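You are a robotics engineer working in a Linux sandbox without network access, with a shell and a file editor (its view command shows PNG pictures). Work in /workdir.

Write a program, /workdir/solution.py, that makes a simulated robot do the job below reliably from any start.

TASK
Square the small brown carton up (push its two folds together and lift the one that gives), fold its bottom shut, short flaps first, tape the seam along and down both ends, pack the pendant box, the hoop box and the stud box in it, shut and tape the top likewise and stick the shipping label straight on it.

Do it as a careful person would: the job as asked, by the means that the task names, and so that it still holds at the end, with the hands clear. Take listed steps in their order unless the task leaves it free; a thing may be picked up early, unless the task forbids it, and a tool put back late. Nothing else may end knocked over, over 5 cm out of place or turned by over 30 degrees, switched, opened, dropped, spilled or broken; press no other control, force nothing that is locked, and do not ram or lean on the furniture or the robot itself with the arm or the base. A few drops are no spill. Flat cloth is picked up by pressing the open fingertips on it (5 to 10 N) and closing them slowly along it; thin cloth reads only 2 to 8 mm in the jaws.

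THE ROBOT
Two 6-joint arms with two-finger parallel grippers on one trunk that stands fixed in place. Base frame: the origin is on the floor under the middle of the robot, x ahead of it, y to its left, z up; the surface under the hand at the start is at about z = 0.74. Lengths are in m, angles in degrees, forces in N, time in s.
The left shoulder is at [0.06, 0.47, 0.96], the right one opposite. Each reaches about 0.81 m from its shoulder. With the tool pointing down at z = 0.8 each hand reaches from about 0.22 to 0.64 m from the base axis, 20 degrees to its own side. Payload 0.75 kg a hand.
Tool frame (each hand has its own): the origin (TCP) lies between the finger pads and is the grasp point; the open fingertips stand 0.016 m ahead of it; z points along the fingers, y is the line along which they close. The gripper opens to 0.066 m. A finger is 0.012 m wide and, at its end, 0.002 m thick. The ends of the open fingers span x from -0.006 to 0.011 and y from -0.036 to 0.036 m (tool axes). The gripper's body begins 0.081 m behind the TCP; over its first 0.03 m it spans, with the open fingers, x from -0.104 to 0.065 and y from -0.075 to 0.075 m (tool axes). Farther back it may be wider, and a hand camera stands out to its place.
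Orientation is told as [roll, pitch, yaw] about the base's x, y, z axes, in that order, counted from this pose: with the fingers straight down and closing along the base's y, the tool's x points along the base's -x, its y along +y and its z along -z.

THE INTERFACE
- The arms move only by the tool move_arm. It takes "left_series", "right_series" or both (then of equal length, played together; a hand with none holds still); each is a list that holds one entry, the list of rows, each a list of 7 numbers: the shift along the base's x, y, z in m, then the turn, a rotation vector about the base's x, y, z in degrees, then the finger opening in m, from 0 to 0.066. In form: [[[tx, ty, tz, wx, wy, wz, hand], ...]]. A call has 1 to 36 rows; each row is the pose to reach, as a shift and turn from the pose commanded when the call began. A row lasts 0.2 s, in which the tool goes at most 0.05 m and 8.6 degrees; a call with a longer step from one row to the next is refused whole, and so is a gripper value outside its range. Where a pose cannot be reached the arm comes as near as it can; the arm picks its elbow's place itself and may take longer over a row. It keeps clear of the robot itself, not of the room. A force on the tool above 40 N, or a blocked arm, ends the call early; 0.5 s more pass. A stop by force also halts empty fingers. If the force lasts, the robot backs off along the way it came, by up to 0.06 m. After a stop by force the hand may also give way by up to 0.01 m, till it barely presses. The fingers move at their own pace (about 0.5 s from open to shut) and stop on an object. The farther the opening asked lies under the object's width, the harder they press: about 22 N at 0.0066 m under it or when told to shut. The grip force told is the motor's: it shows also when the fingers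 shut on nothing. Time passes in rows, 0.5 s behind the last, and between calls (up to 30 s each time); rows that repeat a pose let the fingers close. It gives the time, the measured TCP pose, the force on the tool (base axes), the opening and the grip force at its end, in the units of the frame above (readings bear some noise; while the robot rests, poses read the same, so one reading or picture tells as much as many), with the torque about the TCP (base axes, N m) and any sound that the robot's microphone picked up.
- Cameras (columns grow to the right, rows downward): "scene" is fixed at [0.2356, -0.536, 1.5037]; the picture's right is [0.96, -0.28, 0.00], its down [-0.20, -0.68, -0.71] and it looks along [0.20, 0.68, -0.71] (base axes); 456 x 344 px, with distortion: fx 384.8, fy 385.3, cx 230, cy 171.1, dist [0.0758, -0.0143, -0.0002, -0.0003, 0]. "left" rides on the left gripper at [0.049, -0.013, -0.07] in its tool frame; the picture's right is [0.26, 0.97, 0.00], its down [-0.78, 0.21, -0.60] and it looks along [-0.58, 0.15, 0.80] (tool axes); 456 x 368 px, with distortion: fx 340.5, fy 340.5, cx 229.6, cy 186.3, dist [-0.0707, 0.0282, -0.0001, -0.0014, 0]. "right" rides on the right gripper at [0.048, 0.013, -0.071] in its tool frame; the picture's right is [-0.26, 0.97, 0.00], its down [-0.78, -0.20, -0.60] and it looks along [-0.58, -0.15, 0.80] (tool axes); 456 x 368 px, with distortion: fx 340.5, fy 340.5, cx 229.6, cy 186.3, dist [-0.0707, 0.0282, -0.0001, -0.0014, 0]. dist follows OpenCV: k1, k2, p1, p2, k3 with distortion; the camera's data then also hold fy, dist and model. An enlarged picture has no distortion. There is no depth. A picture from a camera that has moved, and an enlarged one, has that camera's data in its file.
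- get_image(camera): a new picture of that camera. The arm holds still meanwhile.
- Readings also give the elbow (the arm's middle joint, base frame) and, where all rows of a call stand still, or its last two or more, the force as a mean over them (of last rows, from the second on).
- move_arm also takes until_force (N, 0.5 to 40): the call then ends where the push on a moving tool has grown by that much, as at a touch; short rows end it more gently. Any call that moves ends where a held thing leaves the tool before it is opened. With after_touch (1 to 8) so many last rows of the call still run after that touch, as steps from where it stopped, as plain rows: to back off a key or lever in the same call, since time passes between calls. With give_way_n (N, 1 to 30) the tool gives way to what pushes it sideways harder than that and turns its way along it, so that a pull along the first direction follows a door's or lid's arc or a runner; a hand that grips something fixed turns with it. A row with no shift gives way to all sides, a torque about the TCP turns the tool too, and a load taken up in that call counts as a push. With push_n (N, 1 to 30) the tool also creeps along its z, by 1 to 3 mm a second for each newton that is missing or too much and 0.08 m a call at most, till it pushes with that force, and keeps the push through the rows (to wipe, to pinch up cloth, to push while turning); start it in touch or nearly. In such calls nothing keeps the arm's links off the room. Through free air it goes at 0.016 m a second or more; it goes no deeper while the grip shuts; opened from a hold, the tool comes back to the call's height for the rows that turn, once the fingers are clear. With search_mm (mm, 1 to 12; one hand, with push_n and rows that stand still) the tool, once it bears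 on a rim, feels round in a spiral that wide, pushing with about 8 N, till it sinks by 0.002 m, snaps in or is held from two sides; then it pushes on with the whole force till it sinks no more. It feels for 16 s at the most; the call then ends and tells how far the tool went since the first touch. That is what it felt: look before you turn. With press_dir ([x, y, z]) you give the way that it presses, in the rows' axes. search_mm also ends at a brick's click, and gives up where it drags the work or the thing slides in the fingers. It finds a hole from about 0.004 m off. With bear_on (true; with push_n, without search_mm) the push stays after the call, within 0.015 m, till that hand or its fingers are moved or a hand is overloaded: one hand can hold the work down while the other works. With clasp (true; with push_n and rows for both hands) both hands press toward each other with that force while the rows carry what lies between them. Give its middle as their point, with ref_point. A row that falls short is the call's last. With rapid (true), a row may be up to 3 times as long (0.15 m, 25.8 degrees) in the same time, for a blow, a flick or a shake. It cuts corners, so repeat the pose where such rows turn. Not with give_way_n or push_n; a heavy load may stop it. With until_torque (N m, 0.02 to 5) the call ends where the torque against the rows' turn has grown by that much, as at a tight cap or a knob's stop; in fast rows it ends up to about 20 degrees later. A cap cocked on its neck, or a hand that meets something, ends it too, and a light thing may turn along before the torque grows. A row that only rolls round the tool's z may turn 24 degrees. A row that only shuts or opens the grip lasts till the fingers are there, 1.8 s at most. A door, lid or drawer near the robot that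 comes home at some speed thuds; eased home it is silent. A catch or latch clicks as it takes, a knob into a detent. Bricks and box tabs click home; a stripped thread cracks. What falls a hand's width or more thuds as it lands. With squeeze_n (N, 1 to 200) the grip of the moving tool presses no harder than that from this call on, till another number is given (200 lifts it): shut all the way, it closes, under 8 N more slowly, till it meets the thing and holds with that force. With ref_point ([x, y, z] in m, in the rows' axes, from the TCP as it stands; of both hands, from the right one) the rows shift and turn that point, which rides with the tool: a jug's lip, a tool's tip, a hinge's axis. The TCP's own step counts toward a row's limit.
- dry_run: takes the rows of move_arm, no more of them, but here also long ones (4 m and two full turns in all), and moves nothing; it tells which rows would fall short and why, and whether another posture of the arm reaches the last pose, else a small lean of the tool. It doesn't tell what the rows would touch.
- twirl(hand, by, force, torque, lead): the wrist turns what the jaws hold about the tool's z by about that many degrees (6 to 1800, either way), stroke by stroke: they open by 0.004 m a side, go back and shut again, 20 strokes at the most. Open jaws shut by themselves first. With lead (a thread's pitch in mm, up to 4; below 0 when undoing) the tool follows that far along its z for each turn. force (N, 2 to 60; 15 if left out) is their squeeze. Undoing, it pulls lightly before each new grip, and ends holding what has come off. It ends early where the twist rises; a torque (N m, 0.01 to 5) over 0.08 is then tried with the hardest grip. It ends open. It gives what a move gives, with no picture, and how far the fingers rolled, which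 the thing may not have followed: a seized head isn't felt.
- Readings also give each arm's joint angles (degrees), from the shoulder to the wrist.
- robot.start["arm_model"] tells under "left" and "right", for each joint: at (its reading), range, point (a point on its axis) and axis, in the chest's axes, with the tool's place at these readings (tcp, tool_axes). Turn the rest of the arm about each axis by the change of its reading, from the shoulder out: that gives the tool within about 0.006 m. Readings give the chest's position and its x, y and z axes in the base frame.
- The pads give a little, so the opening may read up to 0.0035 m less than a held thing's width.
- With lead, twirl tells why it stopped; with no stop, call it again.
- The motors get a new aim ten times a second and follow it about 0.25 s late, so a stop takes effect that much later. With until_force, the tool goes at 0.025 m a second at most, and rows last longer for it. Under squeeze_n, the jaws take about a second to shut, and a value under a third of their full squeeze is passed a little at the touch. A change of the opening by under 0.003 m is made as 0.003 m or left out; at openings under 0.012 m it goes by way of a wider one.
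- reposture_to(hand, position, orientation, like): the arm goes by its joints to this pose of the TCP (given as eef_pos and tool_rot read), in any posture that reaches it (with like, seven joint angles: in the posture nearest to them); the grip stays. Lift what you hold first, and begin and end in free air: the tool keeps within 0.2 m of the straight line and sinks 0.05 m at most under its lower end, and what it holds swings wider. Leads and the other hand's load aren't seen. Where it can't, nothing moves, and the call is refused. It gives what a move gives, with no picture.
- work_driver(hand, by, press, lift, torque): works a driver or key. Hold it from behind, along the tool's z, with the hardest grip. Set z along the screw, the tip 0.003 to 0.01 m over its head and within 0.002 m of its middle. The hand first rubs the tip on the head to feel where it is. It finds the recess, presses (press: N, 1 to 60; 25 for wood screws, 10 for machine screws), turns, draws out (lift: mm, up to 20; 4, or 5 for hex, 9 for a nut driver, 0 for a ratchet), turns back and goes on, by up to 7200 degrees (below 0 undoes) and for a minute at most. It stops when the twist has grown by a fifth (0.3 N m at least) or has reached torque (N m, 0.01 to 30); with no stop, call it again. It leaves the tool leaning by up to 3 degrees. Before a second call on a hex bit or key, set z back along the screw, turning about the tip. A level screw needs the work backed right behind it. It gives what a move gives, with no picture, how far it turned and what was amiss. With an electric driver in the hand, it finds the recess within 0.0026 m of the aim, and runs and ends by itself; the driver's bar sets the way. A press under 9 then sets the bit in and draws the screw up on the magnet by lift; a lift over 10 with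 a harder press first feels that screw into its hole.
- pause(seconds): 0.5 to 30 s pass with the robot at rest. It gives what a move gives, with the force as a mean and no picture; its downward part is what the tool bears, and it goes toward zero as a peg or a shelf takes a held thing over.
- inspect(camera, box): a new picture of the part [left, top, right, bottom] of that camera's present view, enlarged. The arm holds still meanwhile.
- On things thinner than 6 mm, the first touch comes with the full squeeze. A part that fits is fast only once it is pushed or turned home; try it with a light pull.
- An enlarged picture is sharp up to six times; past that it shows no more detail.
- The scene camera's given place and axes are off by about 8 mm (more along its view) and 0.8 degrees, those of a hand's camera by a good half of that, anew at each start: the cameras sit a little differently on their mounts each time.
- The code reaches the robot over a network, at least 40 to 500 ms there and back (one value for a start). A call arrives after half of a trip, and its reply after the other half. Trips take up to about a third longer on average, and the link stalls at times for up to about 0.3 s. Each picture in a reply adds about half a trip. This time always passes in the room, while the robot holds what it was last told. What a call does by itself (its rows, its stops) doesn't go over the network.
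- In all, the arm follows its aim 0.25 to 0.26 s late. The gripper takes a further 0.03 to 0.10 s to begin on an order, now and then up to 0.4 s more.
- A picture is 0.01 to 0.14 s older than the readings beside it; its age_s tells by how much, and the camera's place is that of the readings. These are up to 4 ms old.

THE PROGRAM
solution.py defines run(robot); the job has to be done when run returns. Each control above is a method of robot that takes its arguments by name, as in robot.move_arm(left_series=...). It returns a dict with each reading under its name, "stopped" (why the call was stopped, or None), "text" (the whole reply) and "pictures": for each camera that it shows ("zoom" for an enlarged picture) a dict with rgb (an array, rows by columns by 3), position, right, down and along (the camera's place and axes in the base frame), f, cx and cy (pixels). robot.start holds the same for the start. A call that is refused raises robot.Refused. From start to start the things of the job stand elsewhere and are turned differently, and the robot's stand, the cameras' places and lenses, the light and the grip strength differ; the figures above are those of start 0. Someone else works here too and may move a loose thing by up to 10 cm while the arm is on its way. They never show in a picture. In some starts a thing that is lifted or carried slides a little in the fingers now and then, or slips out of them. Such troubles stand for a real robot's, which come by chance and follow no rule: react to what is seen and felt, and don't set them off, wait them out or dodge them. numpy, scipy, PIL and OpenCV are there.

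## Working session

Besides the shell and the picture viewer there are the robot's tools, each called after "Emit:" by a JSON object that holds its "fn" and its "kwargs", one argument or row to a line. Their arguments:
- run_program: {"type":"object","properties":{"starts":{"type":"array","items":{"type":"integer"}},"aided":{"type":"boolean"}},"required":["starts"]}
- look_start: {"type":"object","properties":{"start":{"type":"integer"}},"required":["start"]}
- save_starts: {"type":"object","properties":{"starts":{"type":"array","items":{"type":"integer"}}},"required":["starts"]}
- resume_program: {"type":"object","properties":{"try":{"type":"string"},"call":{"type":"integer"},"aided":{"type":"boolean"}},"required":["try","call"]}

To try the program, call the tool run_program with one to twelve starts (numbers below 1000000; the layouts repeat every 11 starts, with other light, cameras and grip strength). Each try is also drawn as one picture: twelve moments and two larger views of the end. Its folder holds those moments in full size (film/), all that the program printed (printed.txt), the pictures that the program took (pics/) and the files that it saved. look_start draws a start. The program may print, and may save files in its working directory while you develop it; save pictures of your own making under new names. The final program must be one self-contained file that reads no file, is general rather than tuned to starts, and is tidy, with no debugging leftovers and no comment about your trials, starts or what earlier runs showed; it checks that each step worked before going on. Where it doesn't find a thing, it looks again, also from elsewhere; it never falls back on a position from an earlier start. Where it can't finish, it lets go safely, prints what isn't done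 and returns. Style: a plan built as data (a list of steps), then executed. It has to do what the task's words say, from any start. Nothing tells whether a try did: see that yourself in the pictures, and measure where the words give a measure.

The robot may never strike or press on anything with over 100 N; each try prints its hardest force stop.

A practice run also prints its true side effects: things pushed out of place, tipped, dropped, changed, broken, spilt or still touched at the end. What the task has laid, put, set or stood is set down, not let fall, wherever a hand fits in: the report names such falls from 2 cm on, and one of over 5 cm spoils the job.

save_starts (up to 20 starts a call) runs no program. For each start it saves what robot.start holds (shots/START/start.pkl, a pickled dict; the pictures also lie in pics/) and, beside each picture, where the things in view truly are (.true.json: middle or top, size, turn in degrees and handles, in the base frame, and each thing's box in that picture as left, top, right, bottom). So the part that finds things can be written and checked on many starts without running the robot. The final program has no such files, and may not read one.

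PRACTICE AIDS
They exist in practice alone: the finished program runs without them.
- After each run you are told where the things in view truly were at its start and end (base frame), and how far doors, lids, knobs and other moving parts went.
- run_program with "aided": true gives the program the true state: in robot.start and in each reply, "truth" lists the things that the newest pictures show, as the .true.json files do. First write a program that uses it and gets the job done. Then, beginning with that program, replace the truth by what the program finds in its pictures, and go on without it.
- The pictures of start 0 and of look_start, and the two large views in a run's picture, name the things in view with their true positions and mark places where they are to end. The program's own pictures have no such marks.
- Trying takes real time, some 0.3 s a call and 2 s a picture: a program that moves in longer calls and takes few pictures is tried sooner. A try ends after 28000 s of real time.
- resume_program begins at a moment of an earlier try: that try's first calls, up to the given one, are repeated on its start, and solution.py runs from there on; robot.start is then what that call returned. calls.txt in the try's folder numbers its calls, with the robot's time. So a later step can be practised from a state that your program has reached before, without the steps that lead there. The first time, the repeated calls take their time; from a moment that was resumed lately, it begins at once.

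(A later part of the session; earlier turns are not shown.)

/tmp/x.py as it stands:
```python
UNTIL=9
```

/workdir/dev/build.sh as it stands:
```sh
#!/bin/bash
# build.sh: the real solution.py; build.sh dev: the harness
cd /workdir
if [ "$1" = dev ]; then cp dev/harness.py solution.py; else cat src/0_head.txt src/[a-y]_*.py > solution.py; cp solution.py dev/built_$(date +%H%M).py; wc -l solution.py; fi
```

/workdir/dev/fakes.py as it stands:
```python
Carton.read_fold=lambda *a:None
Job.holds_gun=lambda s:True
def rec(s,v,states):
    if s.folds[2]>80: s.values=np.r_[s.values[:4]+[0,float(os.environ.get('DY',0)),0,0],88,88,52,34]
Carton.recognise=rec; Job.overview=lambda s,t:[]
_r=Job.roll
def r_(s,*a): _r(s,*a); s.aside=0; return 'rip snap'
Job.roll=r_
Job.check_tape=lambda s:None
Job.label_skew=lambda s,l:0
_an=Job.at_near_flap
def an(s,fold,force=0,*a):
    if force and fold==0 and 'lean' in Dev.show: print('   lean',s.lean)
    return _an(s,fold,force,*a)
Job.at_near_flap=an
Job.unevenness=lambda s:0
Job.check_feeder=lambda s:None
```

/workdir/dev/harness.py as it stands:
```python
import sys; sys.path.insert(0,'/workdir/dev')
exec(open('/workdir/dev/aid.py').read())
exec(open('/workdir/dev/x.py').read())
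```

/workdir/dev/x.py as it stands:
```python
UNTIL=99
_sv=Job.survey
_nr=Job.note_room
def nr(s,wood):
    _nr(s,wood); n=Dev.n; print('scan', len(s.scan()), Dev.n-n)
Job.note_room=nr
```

```bash
cd /workdir && while pgrep -f dev/fake.py >/dev/null; do sleep 5; done; cat /tmp/fk{0,1,2,3,4,5,6,7,8,9,10}.txt | cut -c1-220
```

```text
-- 0 scan 8 20
edge 0.245 tip [ 0.487 -0.066] leaflet 0.62 display 0.49
   fold_near_flap {'fold_near_flap:122 arms 4-0': 5}
   start_tape {'roll:178 arms 17-7': 0, 'roll:178 arms 17-5': -13, 'roll:178 arms 15-7': -5}
   run_tape {'let_top_go:168 arms 17-5': -10}
   fold_near_flap {'fold_near_flap:122 arms 9-0': 4, 'fold_near_flap:122 arms 4-0': 3}
   hold_top {'press_top:138 r table': 1}
   start_tape {'start_tape:213 r table': 1, 'roll:178 r table': 1, 'roll:178 arms 17-7': 4, 'roll:178 arms 17-5': -8}
   run_tape {'let_top_go:168 arms 17-5': -13, 'let_top_go:168 arms 17-3': 1, 'let_top_go:168 r stand': -10, 'roll:178 r stand': -8, 'press_top:131 r stand': -5, 'press_top:138 r table': 3}
   end_tape {'roll:178 r table': 3, 'end_tape:258 r table': 3, 'let_top_go:168 r stand': -17}
END t 0
   calls 634 rows 1761 pics 123 275s
-- 1 scan 8 20
edge 0.200 tip [ 0.487 -0.116] leaflet 0.62 display 0.44
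   fold_near_flap {'fold_near_flap:122 arms 4-0': 5}
   start_tape {'roll:178 arms 17-7': 0, 'roll:178 arms 17-5': -13, 'roll:178 arms 15-7': -5}
   run_tape {'let_top_go:168 arms 17-5': -10}
   turn_over {'go:40 l tape gun': 0, 'both:35 l tape gun': -6}
   place_for_packing {'both:35 l tape gun': 1}
   place_for_folding {'both:35 l tape gun': 2}
   fold_near_flap {'fold_near_flap:122 arms 9-0': 4, 'fold_near_flap:122 arms 4-0': 3}
   hold_top {'press_top:138 r table': 1}
   start_tape {'start_tape:213 r table': 1, 'roll:178 r table': 1, 'roll:178 arms 17-7': 4, 'roll:178 arms 17-5': -8}
   run_tape {'let_top_go:168 arms 17-5': -13, 'let_top_go:168 arms 17-3': 1, 'let_top_go:168 r stand': -10, 'roll:178 r stand': -8, 'press_top:131 r stand': -5, 'press_top:138 r table': 3}
   end_tape {'roll:178 r table': 3, 'end_tape:258 r table': 3, 'let_top_go:168 r stand': -17}
END t 0
   calls 641 rows 1755 pics 125 288s
-- 2 scan 8 20
edge 0.290 tip [ 0.578 -0.075] leaflet 0.62 display 0.53
   stand_up {'both:35 l tape gun': 3}
   fold_near_flap {'fold_near_flap:122 arms 9-0': 4, 'fold_near_flap:122 arms 4-0': 5}
   start_tape {'roll:178 arms 14-7': 5, 'roll:178 arms 17-7': 1, 'roll:178 arms 17-5': -15}
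   run_tape {'let_top_go:168 arms 17-5': -11, 'let_top_go:168 arms 17-3': 4}
   turn_over {'go:40 l tape gun': 3, 'both:35 l tape gun': -10}
   place_for_folding {'both:35 l tape gun': 2}
   fold_near_flap {'fold_near_flap:122 r stand': 0, 'fold_near_flap:122 arms 9-0': 5, 'fold_near_flap:122 arms 4-0': -1}
   hold_top {'press_top:138 r table': 0}
   start_tape {'start_tape:213 r table': 0, 'roll:178 r table': 0, 'roll:178 arms 17-7': 4, 'roll:178 arms 17-5': -11}
   run_tape {'let_top_go:168 arms 17-5': -15, 'let_top_go:168 arms 17-3': 0, 'let_top_go:168 r stand': -3, 'roll:178 r stand': -3, 'press_top:138 r table': 3}
   end_tape {'roll:178 r table': 3, 'end_tape:258 r table': 3, 'let_top_go:168 r stand': -9}
END t 0
   calls 642 rows 1791 pics 123 313s
-- 3 scan 8 20
edge 0.230 tip [ 0.565 -0.042] leaflet 0.62 display 0.47
   fold_near_flap {'fold_near_flap:122 arms 4-0': 5}
   start_tape {'roll:178 arms 17-7': 0, 'roll:178 arms 17-5': -13, 'roll:178 arms 15-7': -5}
   run_tape {'let_top_go:168 arms 17-5': -10}
   fold_near_flap {'fold_near_flap:122 arms 9-0': 4, 'fold_near_flap:122 arms 4-0': 3}
   hold_top {'press_top:138 r table': 1}
   start_tape {'start_tape:213 r table': 1, 'roll:178 r table': 1, 'roll:178 arms 17-7': 4, 'roll:178 arms 17-5': -8}
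   run_tape {'let_top_go:168 arms 17-5': -13, 'let_top_go:168 arms 17-3': 1, 'let_top_go:168 r stand': -10, 'roll:178 r stand': -8, 'press_top:131 r stand': -5, 'press_top:138 r table': 3}
   end_tape {'roll:178 r table': 3, 'end_tape:258 r table': 3, 'let_top_go:168 r stand': -17}
END t 0
   calls 650 rows 1800 pics 122 291s
-- 4 scan 8 20
edge 0.200 tip [0.542 0.067] leaflet 0.62 display 0.44
   fold_near_flap {'fold_near_flap:122 arms 4-0': 5}
   start_tape {'roll:178 arms 17-7': 0, 'roll:178 arms 17-5': -13, 'roll:178 arms 15-7': -5}
   run_tape {'let_top_go:168 arms 17-5': -10}
   fold_near_flap {'fold_near_flap:122 arms 9-0': 4, 'fold_near_flap:122 arms 4-0': 3}
   hold_top {'press_top:138 r table': 1}
   start_tape {'start_tape:213 r table': 1, 'roll:178 r table': 1, 'roll:178 arms 17-7': 4, 'roll:178 arms 17-5': -8}
   run_tape {'let_top_go:168 arms 17-5': -13, 'let_top_go:168 arms 17-3': 1, 'let_top_go:168 r stand': -10, 'roll:178 r stand': -8, 'press_top:131 r stand': -5, 'press_top:138 r table': 3}
   end_tape {'roll:178 r table': 3, 'end_tape:258 r table': 3, 'let_top_go:168 r stand': -17}
   place_for_label {'both:35 l table': 2}
END t 0
   calls 689 rows 1842 pics 134 287s
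-- 5 scan 8 20
edge 0.180 tip [ 0.47  -0.053] leaflet 0.62 display 0.44
   fold_near_flap {'fold_near_flap:122 arms 4-0': 5}
   start_tape {'roll:178 arms 17-7': 0, 'roll:178 arms 17-5': -13, 'roll:178 arms 15-7': -5}
   run_tape {'let_top_go:168 arms 17-5': -9}
   turn_over {'go:40 l tape gun': 0, 'both:35 l tape gun': -8}
   place_for_packing {'both:35 l tape gun': 2}
   place_for_folding {'both:35 l tape gun': 2}
   fold_near_flap {'fold_near_flap:122 arms 9-0': 4, 'fold_near_flap:122 arms 4-0': 3}
   hold_top {'press_top:138 r table': 1}
   start_tape {'start_tape:213 r table': 1, 'roll:178 r table': 1, 'roll:178 arms 17-7': 4, 'roll:178 arms 17-5': -8}
   run_tape {'let_top_go:168 arms 17-5': -13, 'let_top_go:168 arms 17-3': 1, 'let_top_go:168 r stand': -10, 'roll:178 r stand': -8, 'press_top:131 r stand': -5, 'press_top:138 r table': 3}
   end_tape {'roll:178 r table': 3, 'end_tape:258 r table': 3, 'let_top_go:168 r stand': -17}
END t 0
   calls 661 rows 1794 pics 127 300s
-- 6 scan 8 20
edge 0.265 tip [ 0.58  -0.067] leaflet 0.62 display 0.51
   fold_near_flap {'fold_near_flap:122 arms 4-0': 5}
   start_tape {'roll:178 arms 17-7': 0, 'roll:178 arms 17-5': -13, 'roll:178 arms 15-7': -5}
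   run_tape {'let_top_go:168 arms 17-5': -9}
   turn_over {'go:40 l tape gun': 3, 'both:35 l tape gun': 1}
   place_for_packing {'both:35 l tape gun': 1}
   fold_near_flap {'fold_near_flap:122 arms 9-0': 4, 'fold_near_flap:122 arms 4-0': 3}
   hold_top {'press_top:138 r table': 1}
   start_tape {'start_tape:213 r table': 1, 'roll:178 r table': 1, 'roll:178 arms 17-7': 4, 'roll:178 arms 17-5': -8}
   run_tape {'let_top_go:168 arms 17-5': -13, 'let_top_go:168 arms 17-3': 1, 'let_top_go:168 r stand': -10, 'roll:178 r stand': -8, 'press_top:131 r stand': -5, 'press_top:138 r table': 3}
   end_tape {'roll:178 r table': 3, 'end_tape:258 r table': 3, 'let_top_go:168 r stand': -17}
END t 0
   calls 640 rows 1776 pics 125 304s
-- 7 scan 8 20
edge 0.200 tip [ 0.527 -0.06 ] leaflet 0.62 display 0.44
   stand_up {'both:35 l tape gun': 3}
   fold_near_flap {'fold_near_flap:122 arms 4-0': 5}
   start_tape {'roll:178 arms 17-7': 0, 'roll:178 arms 17-5': -13, 'roll:178 arms 15-7': -5}
   run_tape {'let_top_go:168 arms 17-5': -10}
   turn_over {'go:40 l tape gun': 3, 'both:35 l tape gun': 0}
   place_for_packing {'both:35 l tape gun': 1}
   fold_near_flap {'fold_near_flap:122 arms 9-0': 4, 'fold_near_flap:122 arms 4-0': 3}
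   hold_top {'press_top:138 r table': 1}
   start_tape {'start_tape:213 r table': 1, 'roll:178 r table': 1, 'roll:178 arms 17-7': 4, 'roll:178 arms 17-5': -8}
   run_tape {'let_top_go:168 arms 17-5': -13, 'let_top_go:168 arms 17-3': 1, 'let_top_go:168 r stand': -10, 'roll:178 r stand': -8, 'press_top:131 r stand': -5, 'press_top:138 r table': 3}
   end_tape {'roll:178 r table': 3, 'end_tape:258 r table': 3, 'let_top_go:168 r stand': -17}
END t 0
   calls 665 rows 1801 pics 125 292s
-- 8 scan 8 20
edge 0.200 tip [0.543 0.041] leaflet 0.62 display 0.44
   fold_near_flap {'fold_near_flap:122 arms 4-0': 5}
   start_tape {'roll:178 arms 17-7': 0, 'roll:178 arms 17-5': -13, 'roll:178 arms 15-7': -5}
   run_tape {'let_top_go:168 arms 17-5': -10}
   fold_near_flap {'fold_near_flap:122 arms 9-0': 4, 'fold_near_flap:122 arms 4-0': 3}
   hold_top {'press_top:138 r table': 1}
   start_tape {'start_tape:213 r table': 1, 'roll:178 r table': 1, 'roll:178 arms 17-7': 4, 'roll:178 arms 17-5': -8}
   run_tape {'let_top_go:168 arms 17-5': -13, 'let_top_go:168 arms 17-3': 1, 'let_top_go:168 r stand': -10, 'roll:178 r stand': -8, 'press_top:131 r stand': -5, 'press_top:138 r table': 3}
   end_tape {'roll:178 r table': 3, 'end_tape:258 r table': 3, 'let_top_go:168 r stand': -17}
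END t 0
   calls 688 rows 1835 pics 134 297s
-- 9 scan 8 20
edge 0.225 tip [0.613 0.081] leaflet 0.62 display 0.47
   fold_near_flap {'fold_near_flap:122 arms 4-0': 5}
   start_tape {'roll:178 arms 17-7': 0, 'roll:178 arms 17-5': -13, 'roll:178 arms 15-7': -5}
   run_tape {'let_top_go:168 arms 17-5': -9}
   fold_near_flap {'fold_near_flap:122 arms 9-0': 4, 'fold_near_flap:122 arms 4-0': 3}
   hold_top {'press_top:138 r table': 1}
   start_tape {'start_tape:213 r table': 1, 'roll:178 r table': 1, 'roll:178 arms 17-7': 4, 'roll:178 arms 17-5': -8}
   run_tape {'let_top_go:168 arms 17-5': -13, 'let_top_go:168 arms 17-3': 1, 'let_top_go:168 r stand': -10, 'roll:178 r stand': -8, 'press_top:131 r stand': -5, 'press_top:138 r table': 3}
   end_tape {'roll:178 r table': 3, 'end_tape:258 r table': 3, 'let_top_go:168 r stand': -17}
   place_for_label {'both:35 l table': 3}
END t 0
   calls 667 rows 1807 pics 126 283s
-- 10 scan 8 20
edge 0.165 tip [0.52  0.001] leaflet 0.59 display 0.44
   fold_near_flap {'fold_near_flap:122 arms 4-0': 5}
   start_tape {'roll:178 arms 17-7': 0, 'roll:178 arms 17-5': -13, 'roll:178 arms 15-7': -5}
   run_tape {'let_top_go:168 arms 17-5': -10}
   turn_over {'go:40 l tape gun': 0, 'both:35 l tape gun': 3}
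   place_for_packing {'both:35 l tape gun': 1}
   fold_near_flap {'fold_near_flap:122 arms 9-0': 4, 'fold_near_flap:122 arms 4-0': 3}
   hold_top {'press_top:138 r table': 1}
   start_tape {'start_tape:213 r table': 1, 'roll:178 r table': 1, 'roll:178 arms 17-7': 4, 'roll:178 arms 17-5': -8}
   run_tape {'let_top_go:168 arms 17-5': -13, 'let_top_go:168 arms 17-3': 1, 'let_top_go:168 r stand': -10, 'roll:178 r stand': -8, 'press_top:131 r stand': -5, 'press_top:138 r table': 3}
   end_tape {'roll:178 r table': 3, 'end_tape:258 r table': 3, 'let_top_go:168 r stand': -17}
   place_for_label {'both:35 l tape gun': 2, 'both:35 l table': 1}
END t 0
   calls 673 rows 1841 pics 130 303s
```

```bash
cd /workdir && sed -i 's/^UNTIL=99/UNTIL=0/' dev/x.py && dev/build.sh dev
```

```text
(no output)
```

Emit:
{"fn": "run_program", "kwargs": {
  "starts": [1052,1050,10,1,4],
  "aided": true
}}

```text
start 1052: the program ran to its end; ended at 160 s after 104 calls; force stops 0; side effects: none; picture: runs/151_start1052/film.png
truly, at the start (base frame, m): small brown carton middle [0.37, 0.275, 0.742], turned -90.0 degrees; pendant box middle [0.26, -0.044, 0.757], turned 0.0 degrees; small brown carton inside top [0.33, 0.275, 0.818], turned -90.0 degrees; hoop box middle [0.549, 0.082, 0.757], turned -180.0 degrees; stud box middle [0.413, -0.146, 0.757], turned 34.0 degrees; shipping label middle [0.563, -0.05, 0.815], turned -90.0 degrees; small brown carton left wall middle [0.37, 0.3, 0.748], turned to 2.0 degrees (shut 90.0, open 0.0); small brown carton left top flap middle [0.45, 0.3, 0.748], turned to 0.0 degrees (shut 90.0, open 0.0); small brown carton left bottom flap middle [0.29, 0.3, 0.748], turned to 0.0 degrees (shut 90.0, open 0.0); small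 brown carton front top flap middle [0.454, 0.275, 0.742], turned to 0.0 degrees (shut 90.0, open 0.0); small brown carton front bottom flap middle [0.286, 0.275, 0.742], turned to 0.0 degrees (shut 90.0, open 0.0); small brown carton right wall middle [0.37, 0.1, 0.744], turned to 2.0 degrees (shut 90.0, open 0.0); small brown carton right bottom flap middle [0.29, 0.1, 0.744], turned to -0.0 degrees (shut 90.0, open 0.0); small brown carton back wall middle [0.37, 0.125, 0.751], turned to 178.0 degrees (shut 90.0, open 0.0); small brown carton back bottom flap middle [0.286, 0.125, 0.751], turned to 0.0 degrees (shut 90.0, open 0.0); small brown carton right top flap middle [0.45, 0.1, 0.744], turned to -0.0 degrees (shut 90.0, open 0.0)
truly, at the end (base frame, m): pendant box middle [0.26, -0.044, 0.757], turned 0.0 degrees; small brown carton inside top [0.33, 0.275, 0.818], turned -90.0 degrees; hoop box middle [0.549, 0.082, 0.757], turned -180.0 degrees; stud box middle [0.413, -0.146, 0.757], turned 34.0 degrees; shipping label middle [0.563, -0.05, 0.815], turned -90.0 degrees; red tape gun middle [0.404, 0.504, 0.769], turned 10.0 degrees; small brown carton left bottom flap middle [0.29, 0.3, 0.748], turned to 0.0 degrees (shut 90.0, open 0.0); small brown carton front bottom flap middle [0.286, 0.275, 0.742], turned to 0.0 degrees (shut 90.0, open 0.0); small brown carton left wall middle [0.37, 0.3, 0.748], turned to 2.0 degrees (shut 90.0, open 0.0); small brown carton left top flap middle [0.45, 0.3, 0.748], turned to 0.0 degrees (shut 90.0, open 0.0); small brown carton front top flap middle [0.454, 0.275, 0.742], turned to 0.0 degrees (shut 90.0, open 0.0); hook bar middle [0.497, -0.52, 0.748], turned -90.0 degrees; small brown carton back bottom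 flap middle [0.286, 0.125, 0.751], turned to 0.0 degrees (shut 90.0, open 0.0)
truly, parts that move: small brown carton left wall turns from 90 (shut) to 0 (open) degrees: 2 at the start, 2 to 2 on the way, 2 at the end; small brown carton left top flap turns from 90 (shut) to 0 (open) degrees: 0 at the start, 0 to 0 on the way, 0 at the end; small brown carton left bottom flap turns from 90 (shut) to 0 (open) degrees: 0 at the start, 0 to 0 on the way, 0 at the end; small brown carton front top flap turns from 90 (shut) to 0 (open) degrees: 0 at the start, 0 to 0 on the way, 0 at the end; small brown carton front bottom flap turns from 90 (shut) to 0 (open) degrees: 0 at the start, 0 to 0 on the way, 0 at the end; small brown carton right wall turns from 90 (shut) to 0 (open) degrees: 2 at the start, 2 to 2 on the way, 2 at the end; small brown carton right bottom flap turns from 90 (shut) to 0 (open) degrees: -0 at the start, -0 to -0 on the way, -0 at the end; small brown carton back wall turns from 90 (shut) to 0 (open) degrees: 178 at the start, 178 to 178 on the way, 178 at the end
END t 160

start 1050: the program ran to its end; ended at 207 s after 104 calls; force stops 0; side effects: none; picture: runs/151_start1050/film.png
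truly, at the start (base frame, m): pendant box middle [0.284, -0.09, 0.757], turned -120.0 degrees; small brown carton inside top [0.28, 0.275, 0.818], turned -90.0 degrees; hoop box middle [0.411, -0.108, 0.757], turned -144.0 degrees; stud box middle [0.503, 0.13, 0.757], turned 129.0 degrees; shipping label middle [0.513, -0.05, 0.815], turned -90.0 degrees; small brown carton left top flap middle [0.4, 0.3, 0.748], turned to 0.0 degrees (shut 90.0, open 0.0); small brown carton left wall middle [0.32, 0.3, 0.748], turned to 2.0 degrees (shut 90.0, open 0.0); small brown carton front top flap middle [0.404, 0.275, 0.742], turned to 0.0 degrees (shut 90.0, open 0.0); small brown carton left bottom flap middle [0.24, 0.3, 0.748], turned to 0.0 degrees (shut 90.0, open 0.0); small brown carton front bottom flap middle [0.236, 0.275, 0.742], turned to 0.0 degrees (shut 90.0, open 0.0); red tape gun middle [0.354, 0.504, 0.769], turned 10.0 degrees; small brown carton back top flap middle [0.404, 0.125, 0.751], turned to 0.0 degrees (shut 90.0, open 0.0); small brown carton right wall middle [0.32, 0.1, 0.744], turned to 2.0 degrees (shut 90.0, open 0.0); small brown carton back wall middle [0.32, 0.125, 0.751], turned to 178.0 degrees (shut 90.0, open 0.0); small brown carton right bottom flap middle [0.24, 0.1, 0.744], turned to -0.0 degrees (shut 90.0, open 0.0); small brown carton back bottom flap middle [0.236, 0.125, 0.751], turned to 0.0 degrees (shut 90.0, open 0.0)
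truly, at the end (base frame, m): pendant box middle [0.284, -0.09, 0.757], turned -120.0 degrees; small brown carton inside top [0.28, 0.275, 0.818], turned -90.0 degrees; hoop box middle [0.411, -0.108, 0.757], turned -144.0 degrees; stud box middle [0.503, 0.13, 0.757], turned 129.0 degrees; shipping label middle [0.513, -0.05, 0.815], turned -90.0 degrees; red tape gun middle [0.354, 0.504, 0.769], turned 10.0 degrees; small brown carton left bottom flap middle [0.24, 0.3, 0.748], turned to 0.0 degrees (shut 90.0, open 0.0); small brown carton left wall middle [0.32, 0.3, 0.748], turned to 2.0 degrees (shut 90.0, open 0.0); small brown carton front bottom flap middle [0.236, 0.275, 0.742], turned to 0.0 degrees (shut 90.0, open 0.0); small brown carton left top flap middle [0.4, 0.3, 0.748], turned to 0.0 degrees (shut 90.0, open 0.0); small brown carton front top flap middle [0.404, 0.275, 0.742], turned to 0.0 degrees (shut 90.0, open 0.0); hook bar middle [0.447, -0.52, 0.748], turned -90.0 degrees; small brown carton back bottom flap middle [0.236, 0.125, 0.751], turned to 0.0 degrees (shut 90.0, open 0.0); small brown carton back wall middle [0.32, 0.125, 0.751], turned to 178.0 degrees (shut 90.0, open 0.0)
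truly, parts that move: small brown carton left top flap turns from 90 (shut) to 0 (open) degrees: 0 at the start, 0 to 0 on the way, 0 at the end; small brown carton left wall turns from 90 (shut) to 0 (open) degrees: 2 at the start, 2 to 2 on the way, 2 at the end; small brown carton front top flap turns from 90 (shut) to 0 (open) degrees: 0 at the start, 0 to 0 on the way, 0 at the end; small brown carton left bottom flap turns from 90 (shut) to 0 (open) degrees: 0 at the start, 0 to 0 on the way, 0 at the end; small brown carton front bottom flap turns from 90 (shut) to 0 (open) degrees: 0 at the start, 0 to 0 on the way, 0 at the end; small brown carton back top flap turns from 90 (shut) to 0 (open) degrees: 0 at the start, 0 to 0 on the way, 0 at the end; small brown carton right wall turns from 90 (shut) to 0 (open) degrees: 2 at the start, 2 to 2 on the way, 2 at the end; small brown carton back wall turns from 90 (shut) to 0 (open) degrees: 178 at the start, 178 to 178 on the way, 178 at the end
END t 207

start 10: the program ran to its end; ended at 161 s after 104 calls; force stops 0; side effects: none; picture: runs/151_start10/film.png
truly, at the start (base frame, m): pendant box middle [0.347, 0.066, 0.757], turned 19.0 degrees; small brown carton inside top [0.286, 0.181, 0.819], turned 8.0 degrees; hoop box middle [0.242, -0.111, 0.757], turned -96.0 degrees; stud box middle [0.395, -0.042, 0.757], turned -25.0 degrees; shipping label middle [0.57, -0.018, 0.815], turned -106.0 degrees; small brown carton back top flap middle [0.416, 0.324, 0.751], turned to 0.0 degrees (shut 90.0, open 0.0); small brown carton back wall middle [0.428, 0.241, 0.751], turned to 178.0 degrees (shut 90.0, open 0.0); small brown carton front top flap middle [0.268, 0.303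, 0.742], turned to -0.0 degrees (shut 90.0, open 0.0); small brown carton left top flap middle [0.244, 0.295, 0.748], turned to 0.0 degrees (shut 90.0, open 0.0); small brown carton left wall middle [0.255, 0.216, 0.748], turned to 2.0 degrees (shut 90.0, open 0.0); small brown carton back bottom flap middle [0.44, 0.158, 0.751], turned to 0.0 degrees (shut 90.0, open 0.0); black fan pendant middle [0.455, -0.315, 0.77], turned -90.0 degrees; small brown carton left bottom flap middle [0.266, 0.137, 0.748], turned to 0.0 degrees (shut 90.0, open 0.0); small brown carton front bottom flap middle [0.292, 0.137, 0.742], turned to -0.0 degrees (shut 90.0, open 0.0); label feeder middle [0.607, -0.029, 0.777], turned -106.0 degrees; red tape gun middle [0.354, 0.504, 0.769], turned 10.0 degrees
truly, at the end (base frame, m): pendant box middle [0.347, 0.066, 0.757], turned 19.0 degrees; small brown carton inside top [0.286, 0.181, 0.819], turned 8.0 degrees; hoop box middle [0.242, -0.111, 0.757], turned -96.0 degrees; stud box middle [0.395, -0.042, 0.757], turned -25.0 degrees; shipping label middle [0.57, -0.018, 0.815], turned -106.0 degrees; red tape gun middle [0.354, 0.504, 0.769], turned 10.0 degrees; small brown carton left top flap middle [0.244, 0.295, 0.748], turned to 0.0 degrees (shut 90.0, open 0.0); small brown carton front top flap middle [0.268, 0.303, 0.742], turned to -0.0 degrees (shut 90.0, open 0.0); small brown carton back top flap middle [0.416, 0.324, 0.751], turned to 0.0 degrees (shut 90.0, open 0.0); small brown carton left wall middle [0.255, 0.216, 0.748], turned to 2.0 degrees (shut 90.0, open 0.0); small brown carton back wall middle [0.428, 0.241, 0.751], turned to 178.0 degrees (shut 90.0, open 0.0); hook bar middle [0.447, -0.52, 0.748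], turned -90.0 degrees; small brown carton left bottom flap middle [0.266, 0.137, 0.748], turned to 0.0 degrees (shut 90.0, open 0.0); small brown carton front bottom flap middle [0.292, 0.137, 0.742], turned to -0.0 degrees (shut 90.0, open 0.0); small brown carton back bottom flap middle [0.44, 0.158, 0.751], turned to 0.0 degrees (shut 90.0, open 0.0)
truly, parts that move: small brown carton back top flap turns from 90 (shut) to 0 (open) degrees: 0 at the start, 0 to 0 on the way, 0 at the end; small brown carton back wall turns from 90 (shut) to 0 (open) degrees: 178 at the start, 178 to 178 on the way, 178 at the end; small brown carton front top flap turns from 90 (shut) to 0 (open) degrees: -0 at the start, -0 to -0 on the way, -0 at the end; small brown carton left top flap turns from 90 (shut) to 0 (open) degrees: 0 at the start, 0 to 0 on the way, 0 at the end; small brown carton left wall turns from 90 (shut) to 0 (open) degrees: 2 at the start, 2 to 2 on the way, 2 at the end; small brown carton back bottom flap turns from 90 (shut) to 0 (open) degrees: 0 at the start, 0 to 0 on the way, 0 at the end; small brown carton left bottom flap turns from 90 (shut) to 0 (open) degrees: 0 at the start, 0 to 0 on the way, 0 at the end; small brown carton front bottom flap turns from 90 (shut) to 0 (open) degrees: -0 at the start, -0 to -0 on the way, -0 at the end
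END t 161

start 1: the program ran to its end; ended at 180 s after 104 calls; force stops 0; side effects: none; picture: runs/151_start1/film.png
truly, at the start (base frame, m): small brown carton middle [0.415, 0.256, 0.742], turned -82.0 degrees; pendant box middle [0.272, -0.022, 0.757], turned 99.0 degrees; small brown carton inside top [0.376, 0.25, 0.818], turned -82.0 degrees; hoop box middle [0.381, -0.129, 0.757], turned -95.0 degrees; stud box middle [0.269, -0.157, 0.757], turned 151.0 degrees; shipping label middle [0.536, -0.104, 0.815], turned -77.0 degrees; small brown carton left bottom flap middle [0.332, 0.269, 0.748], turned to 0.0 degrees (shut 90.0, open 0.0); small brown carton front bottom flap middle [0.332, 0.243, 0.742], turned to 0.0 degrees (shut 90.0, open 0.0); small brown carton left wall middle [0.411, 0.281, 0.748], turned to 2.0 degrees (shut 90.0, open 0.0); small brown carton right bottom flap middle [0.362, 0.071, 0.744], turned to -0.0 degrees (shut 90.0, open 0.0); small brown carton back bottom flap middle [0.354, 0.095, 0.751], turned to 0.0 degrees (shut 90.0, open 0.0); small brown carton back wall middle [0.437, 0.107, 0.751], turned to 178.0 degrees (shut 90.0, open 0.0); small brown carton left top flap middle [0.491, 0.292, 0.748], turned to 0.0 degrees (shut 90.0, open 0.0); small brown carton front top flap middle [0.498, 0.268, 0.742], turned to 0.0 degrees (shut 90.0, open 0.0); label feeder middle [0.573, -0.095, 0.777], turned -77.0 degrees; small brown carton back top flap middle [0.52, 0.12, 0.751], turned to 0.0 degrees (shut 90.0, open 0.0)
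truly, at the end (base frame, m): pendant box middle [0.272, -0.022, 0.757], turned 99.0 degrees; small brown carton inside top [0.376, 0.25, 0.818], turned -82.0 degrees; hoop box middle [0.381, -0.129, 0.757], turned -95.0 degrees; stud box middle [0.269, -0.157, 0.757], turned 151.0 degrees; shipping label middle [0.536, -0.104, 0.815], turned -77.0 degrees; red tape gun middle [0.404, 0.504, 0.769], turned 10.0 degrees; small brown carton left bottom flap middle [0.332, 0.269, 0.748], turned to 0.0 degrees (shut 90.0, open 0.0); small brown carton front bottom flap middle [0.332, 0.243, 0.742], turned to 0.0 degrees (shut 90.0, open 0.0); small brown carton left wall middle [0.411, 0.281, 0.748], turned to 2.0 degrees (shut 90.0, open 0.0); small brown carton left top flap middle [0.491, 0.292, 0.748], turned to 0.0 degrees (shut 90.0, open 0.0); small brown carton front top flap middle [0.498, 0.268, 0.742], turned to 0.0 degrees (shut 90.0, open 0.0); hook bar middle [0.497, -0.52, 0.748], turned -90.0 degrees
truly, parts that move: small brown carton left bottom flap turns from 90 (shut) to 0 (open) degrees: 0 at the start, 0 to 0 on the way, 0 at the end; small brown carton front bottom flap turns from 90 (shut) to 0 (open) degrees: 0 at the start, 0 to 0 on the way, 0 at the end; small brown carton left wall turns from 90 (shut) to 0 (open) degrees: 2 at the start, 2 to 2 on the way, 2 at the end; small brown carton right bottom flap turns from 90 (shut) to 0 (open) degrees: -0 at the start, -0 to -0 on the way, -0 at the end; small brown carton back bottom flap turns from 90 (shut) to 0 (open) degrees: 0 at the start, 0 to 0 on the way, 0 at the end; small brown carton back wall turns from 90 (shut) to 0 (open) degrees: 178 at the start, 178 to 178 on the way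, 178 at the end; small brown carton left top flap turns from 90 (shut) to 0 (open) degrees: 0 at the start, 0 to 0 on the way, 0 at the end; small brown carton front top flap turns from 90 (shut) to 0 (open) degrees: 0 at the start, 0 to 0 on the way, 0 at the end
END t 180

start 4: the program ran to its end; ended at 170 s after 104 calls; force stops 0; side effects: none; picture: runs/151_start4/film.png
truly, at the start (base frame, m): pendant box middle [0.44, 0.081, 0.757], turned 13.0 degrees; small brown carton inside top [0.391, 0.392, 0.818], turned -127.0 degrees; hoop box middle [0.287, -0.03, 0.757], turned 49.0 degrees; stud box middle [0.482, -0.109, 0.757], turned 145.0 degrees; shipping label middle [0.594, 0.053, 0.815], turned -101.0 degrees; small brown carton back wall middle [0.334, 0.248, 0.751], turned to 178.0 degrees (shut 90.0, open 0.0); small brown carton back bottom flap middle [0.266, 0.298, 0.751], turned to 0.0 degrees (shut 90.0, open 0.0); small brown carton back top flap middle [0.401, 0.198, 0.751], turned to 0.0 degrees (shut 90.0, open 0.0); small brown carton left wall middle [0.438, 0.388, 0.748], turned to 2.0 degrees (shut 90.0, open 0.0); small brown carton right top flap middle [0.383, 0.18, 0.744], turned to -0.0 degrees (shut 90.0, open 0.0); small brown carton front bottom flap middle [0.356, 0.418, 0.742], turned to 0.0 degrees (shut 90.0, open 0.0); small brown carton left bottom flap middle [0.374, 0.436, 0.748], turned to 0.0 degrees (shut 90.0, open 0.0); small brown carton front top flap middle [0.49, 0.318, 0.742], turned to 0.0 degrees (shut 90.0, open 0.0); small brown carton left top flap middle [0.502, 0.341, 0.748], turned to 0.0 degrees (shut 90.0, open 0.0); red tape gun middle [0.404, 0.604, 0.769], turned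 10.0 degrees; black fan pendant middle [0.505, -0.215, 0.77], turned -90.0 degrees
truly, at the end (base frame, m): pendant box middle [0.44, 0.081, 0.757], turned 13.0 degrees; small brown carton inside top [0.391, 0.392, 0.818], turned -127.0 degrees; hoop box middle [0.287, -0.03, 0.757], turned 49.0 degrees; stud box middle [0.482, -0.109, 0.757], turned 145.0 degrees; shipping label middle [0.594, 0.053, 0.815], turned -101.0 degrees; small brown carton left bottom flap middle [0.374, 0.436, 0.748], turned to 0.0 degrees (shut 90.0, open 0.0); small brown carton front bottom flap middle [0.356, 0.418, 0.742], turned to 0.0 degrees (shut 90.0, open 0.0); small brown carton back bottom flap middle [0.266, 0.298, 0.751], turned to 0.0 degrees (shut 90.0, open 0.0); red tape gun middle [0.404, 0.604, 0.769], turned 10.0 degrees; small brown carton left wall middle [0.438, 0.388, 0.748], turned to 2.0 degrees (shut 90.0, open 0.0); small brown carton back wall middle [0.334, 0.248, 0.751], turned to 178.0 degrees (shut 90.0, open 0.0); small brown carton left top flap middle [0.502, 0.341, 0.748], turned to 0.0 degrees (shut 90.0, open 0.0); small brown carton front top flap middle [0.49, 0.318, 0.742], turned to 0.0 degrees (shut 90.0, open 0.0); small brown carton back top flap middle [0.401, 0.198, 0.751], turned to 0.0 degrees (shut 90.0, open 0.0)
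truly, parts that move: small brown carton back wall turns from 90 (shut) to 0 (open) degrees: 178 at the start, 178 to 178 on the way, 178 at the end; small brown carton back bottom flap turns from 90 (shut) to 0 (open) degrees: 0 at the start, 0 to 0 on the way, 0 at the end; small brown carton back top flap turns from 90 (shut) to 0 (open) degrees: 0 at the start, 0 to 0 on the way, 0 at the end; small brown carton left wall turns from 90 (shut) to 0 (open) degrees: 2 at the start, 2 to 2 on the way, 2 at the end; small brown carton right top flap turns from 90 (shut) to 0 (open) degrees: -0 at the start, -0 to -0 on the way, -0 at the end; small brown carton front bottom flap turns from 90 (shut) to 0 (open) degrees: 0 at the start, 0 to 0 on the way, 0 at the end; small brown carton left bottom flap turns from 90 (shut) to 0 (open) degrees: 0 at the start, 0 to 0 on the way, 0 at the end; small brown carton front top flap turns from 90 (shut) to 0 (open) degrees: 0 at the start, 0 to 0 on the way, 0 at the end
END t 170
```

```bash
cd /workdir && echo "UNTIL=99" > dev/x.py && dev/build.sh && cp solution.py dev/solution_152.py && awk 'length>131' solution.py | wc -l && python3 -c "import ast;ast.parse(open('solution.py').read())"
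```

```text
2403 solution.py
0
```

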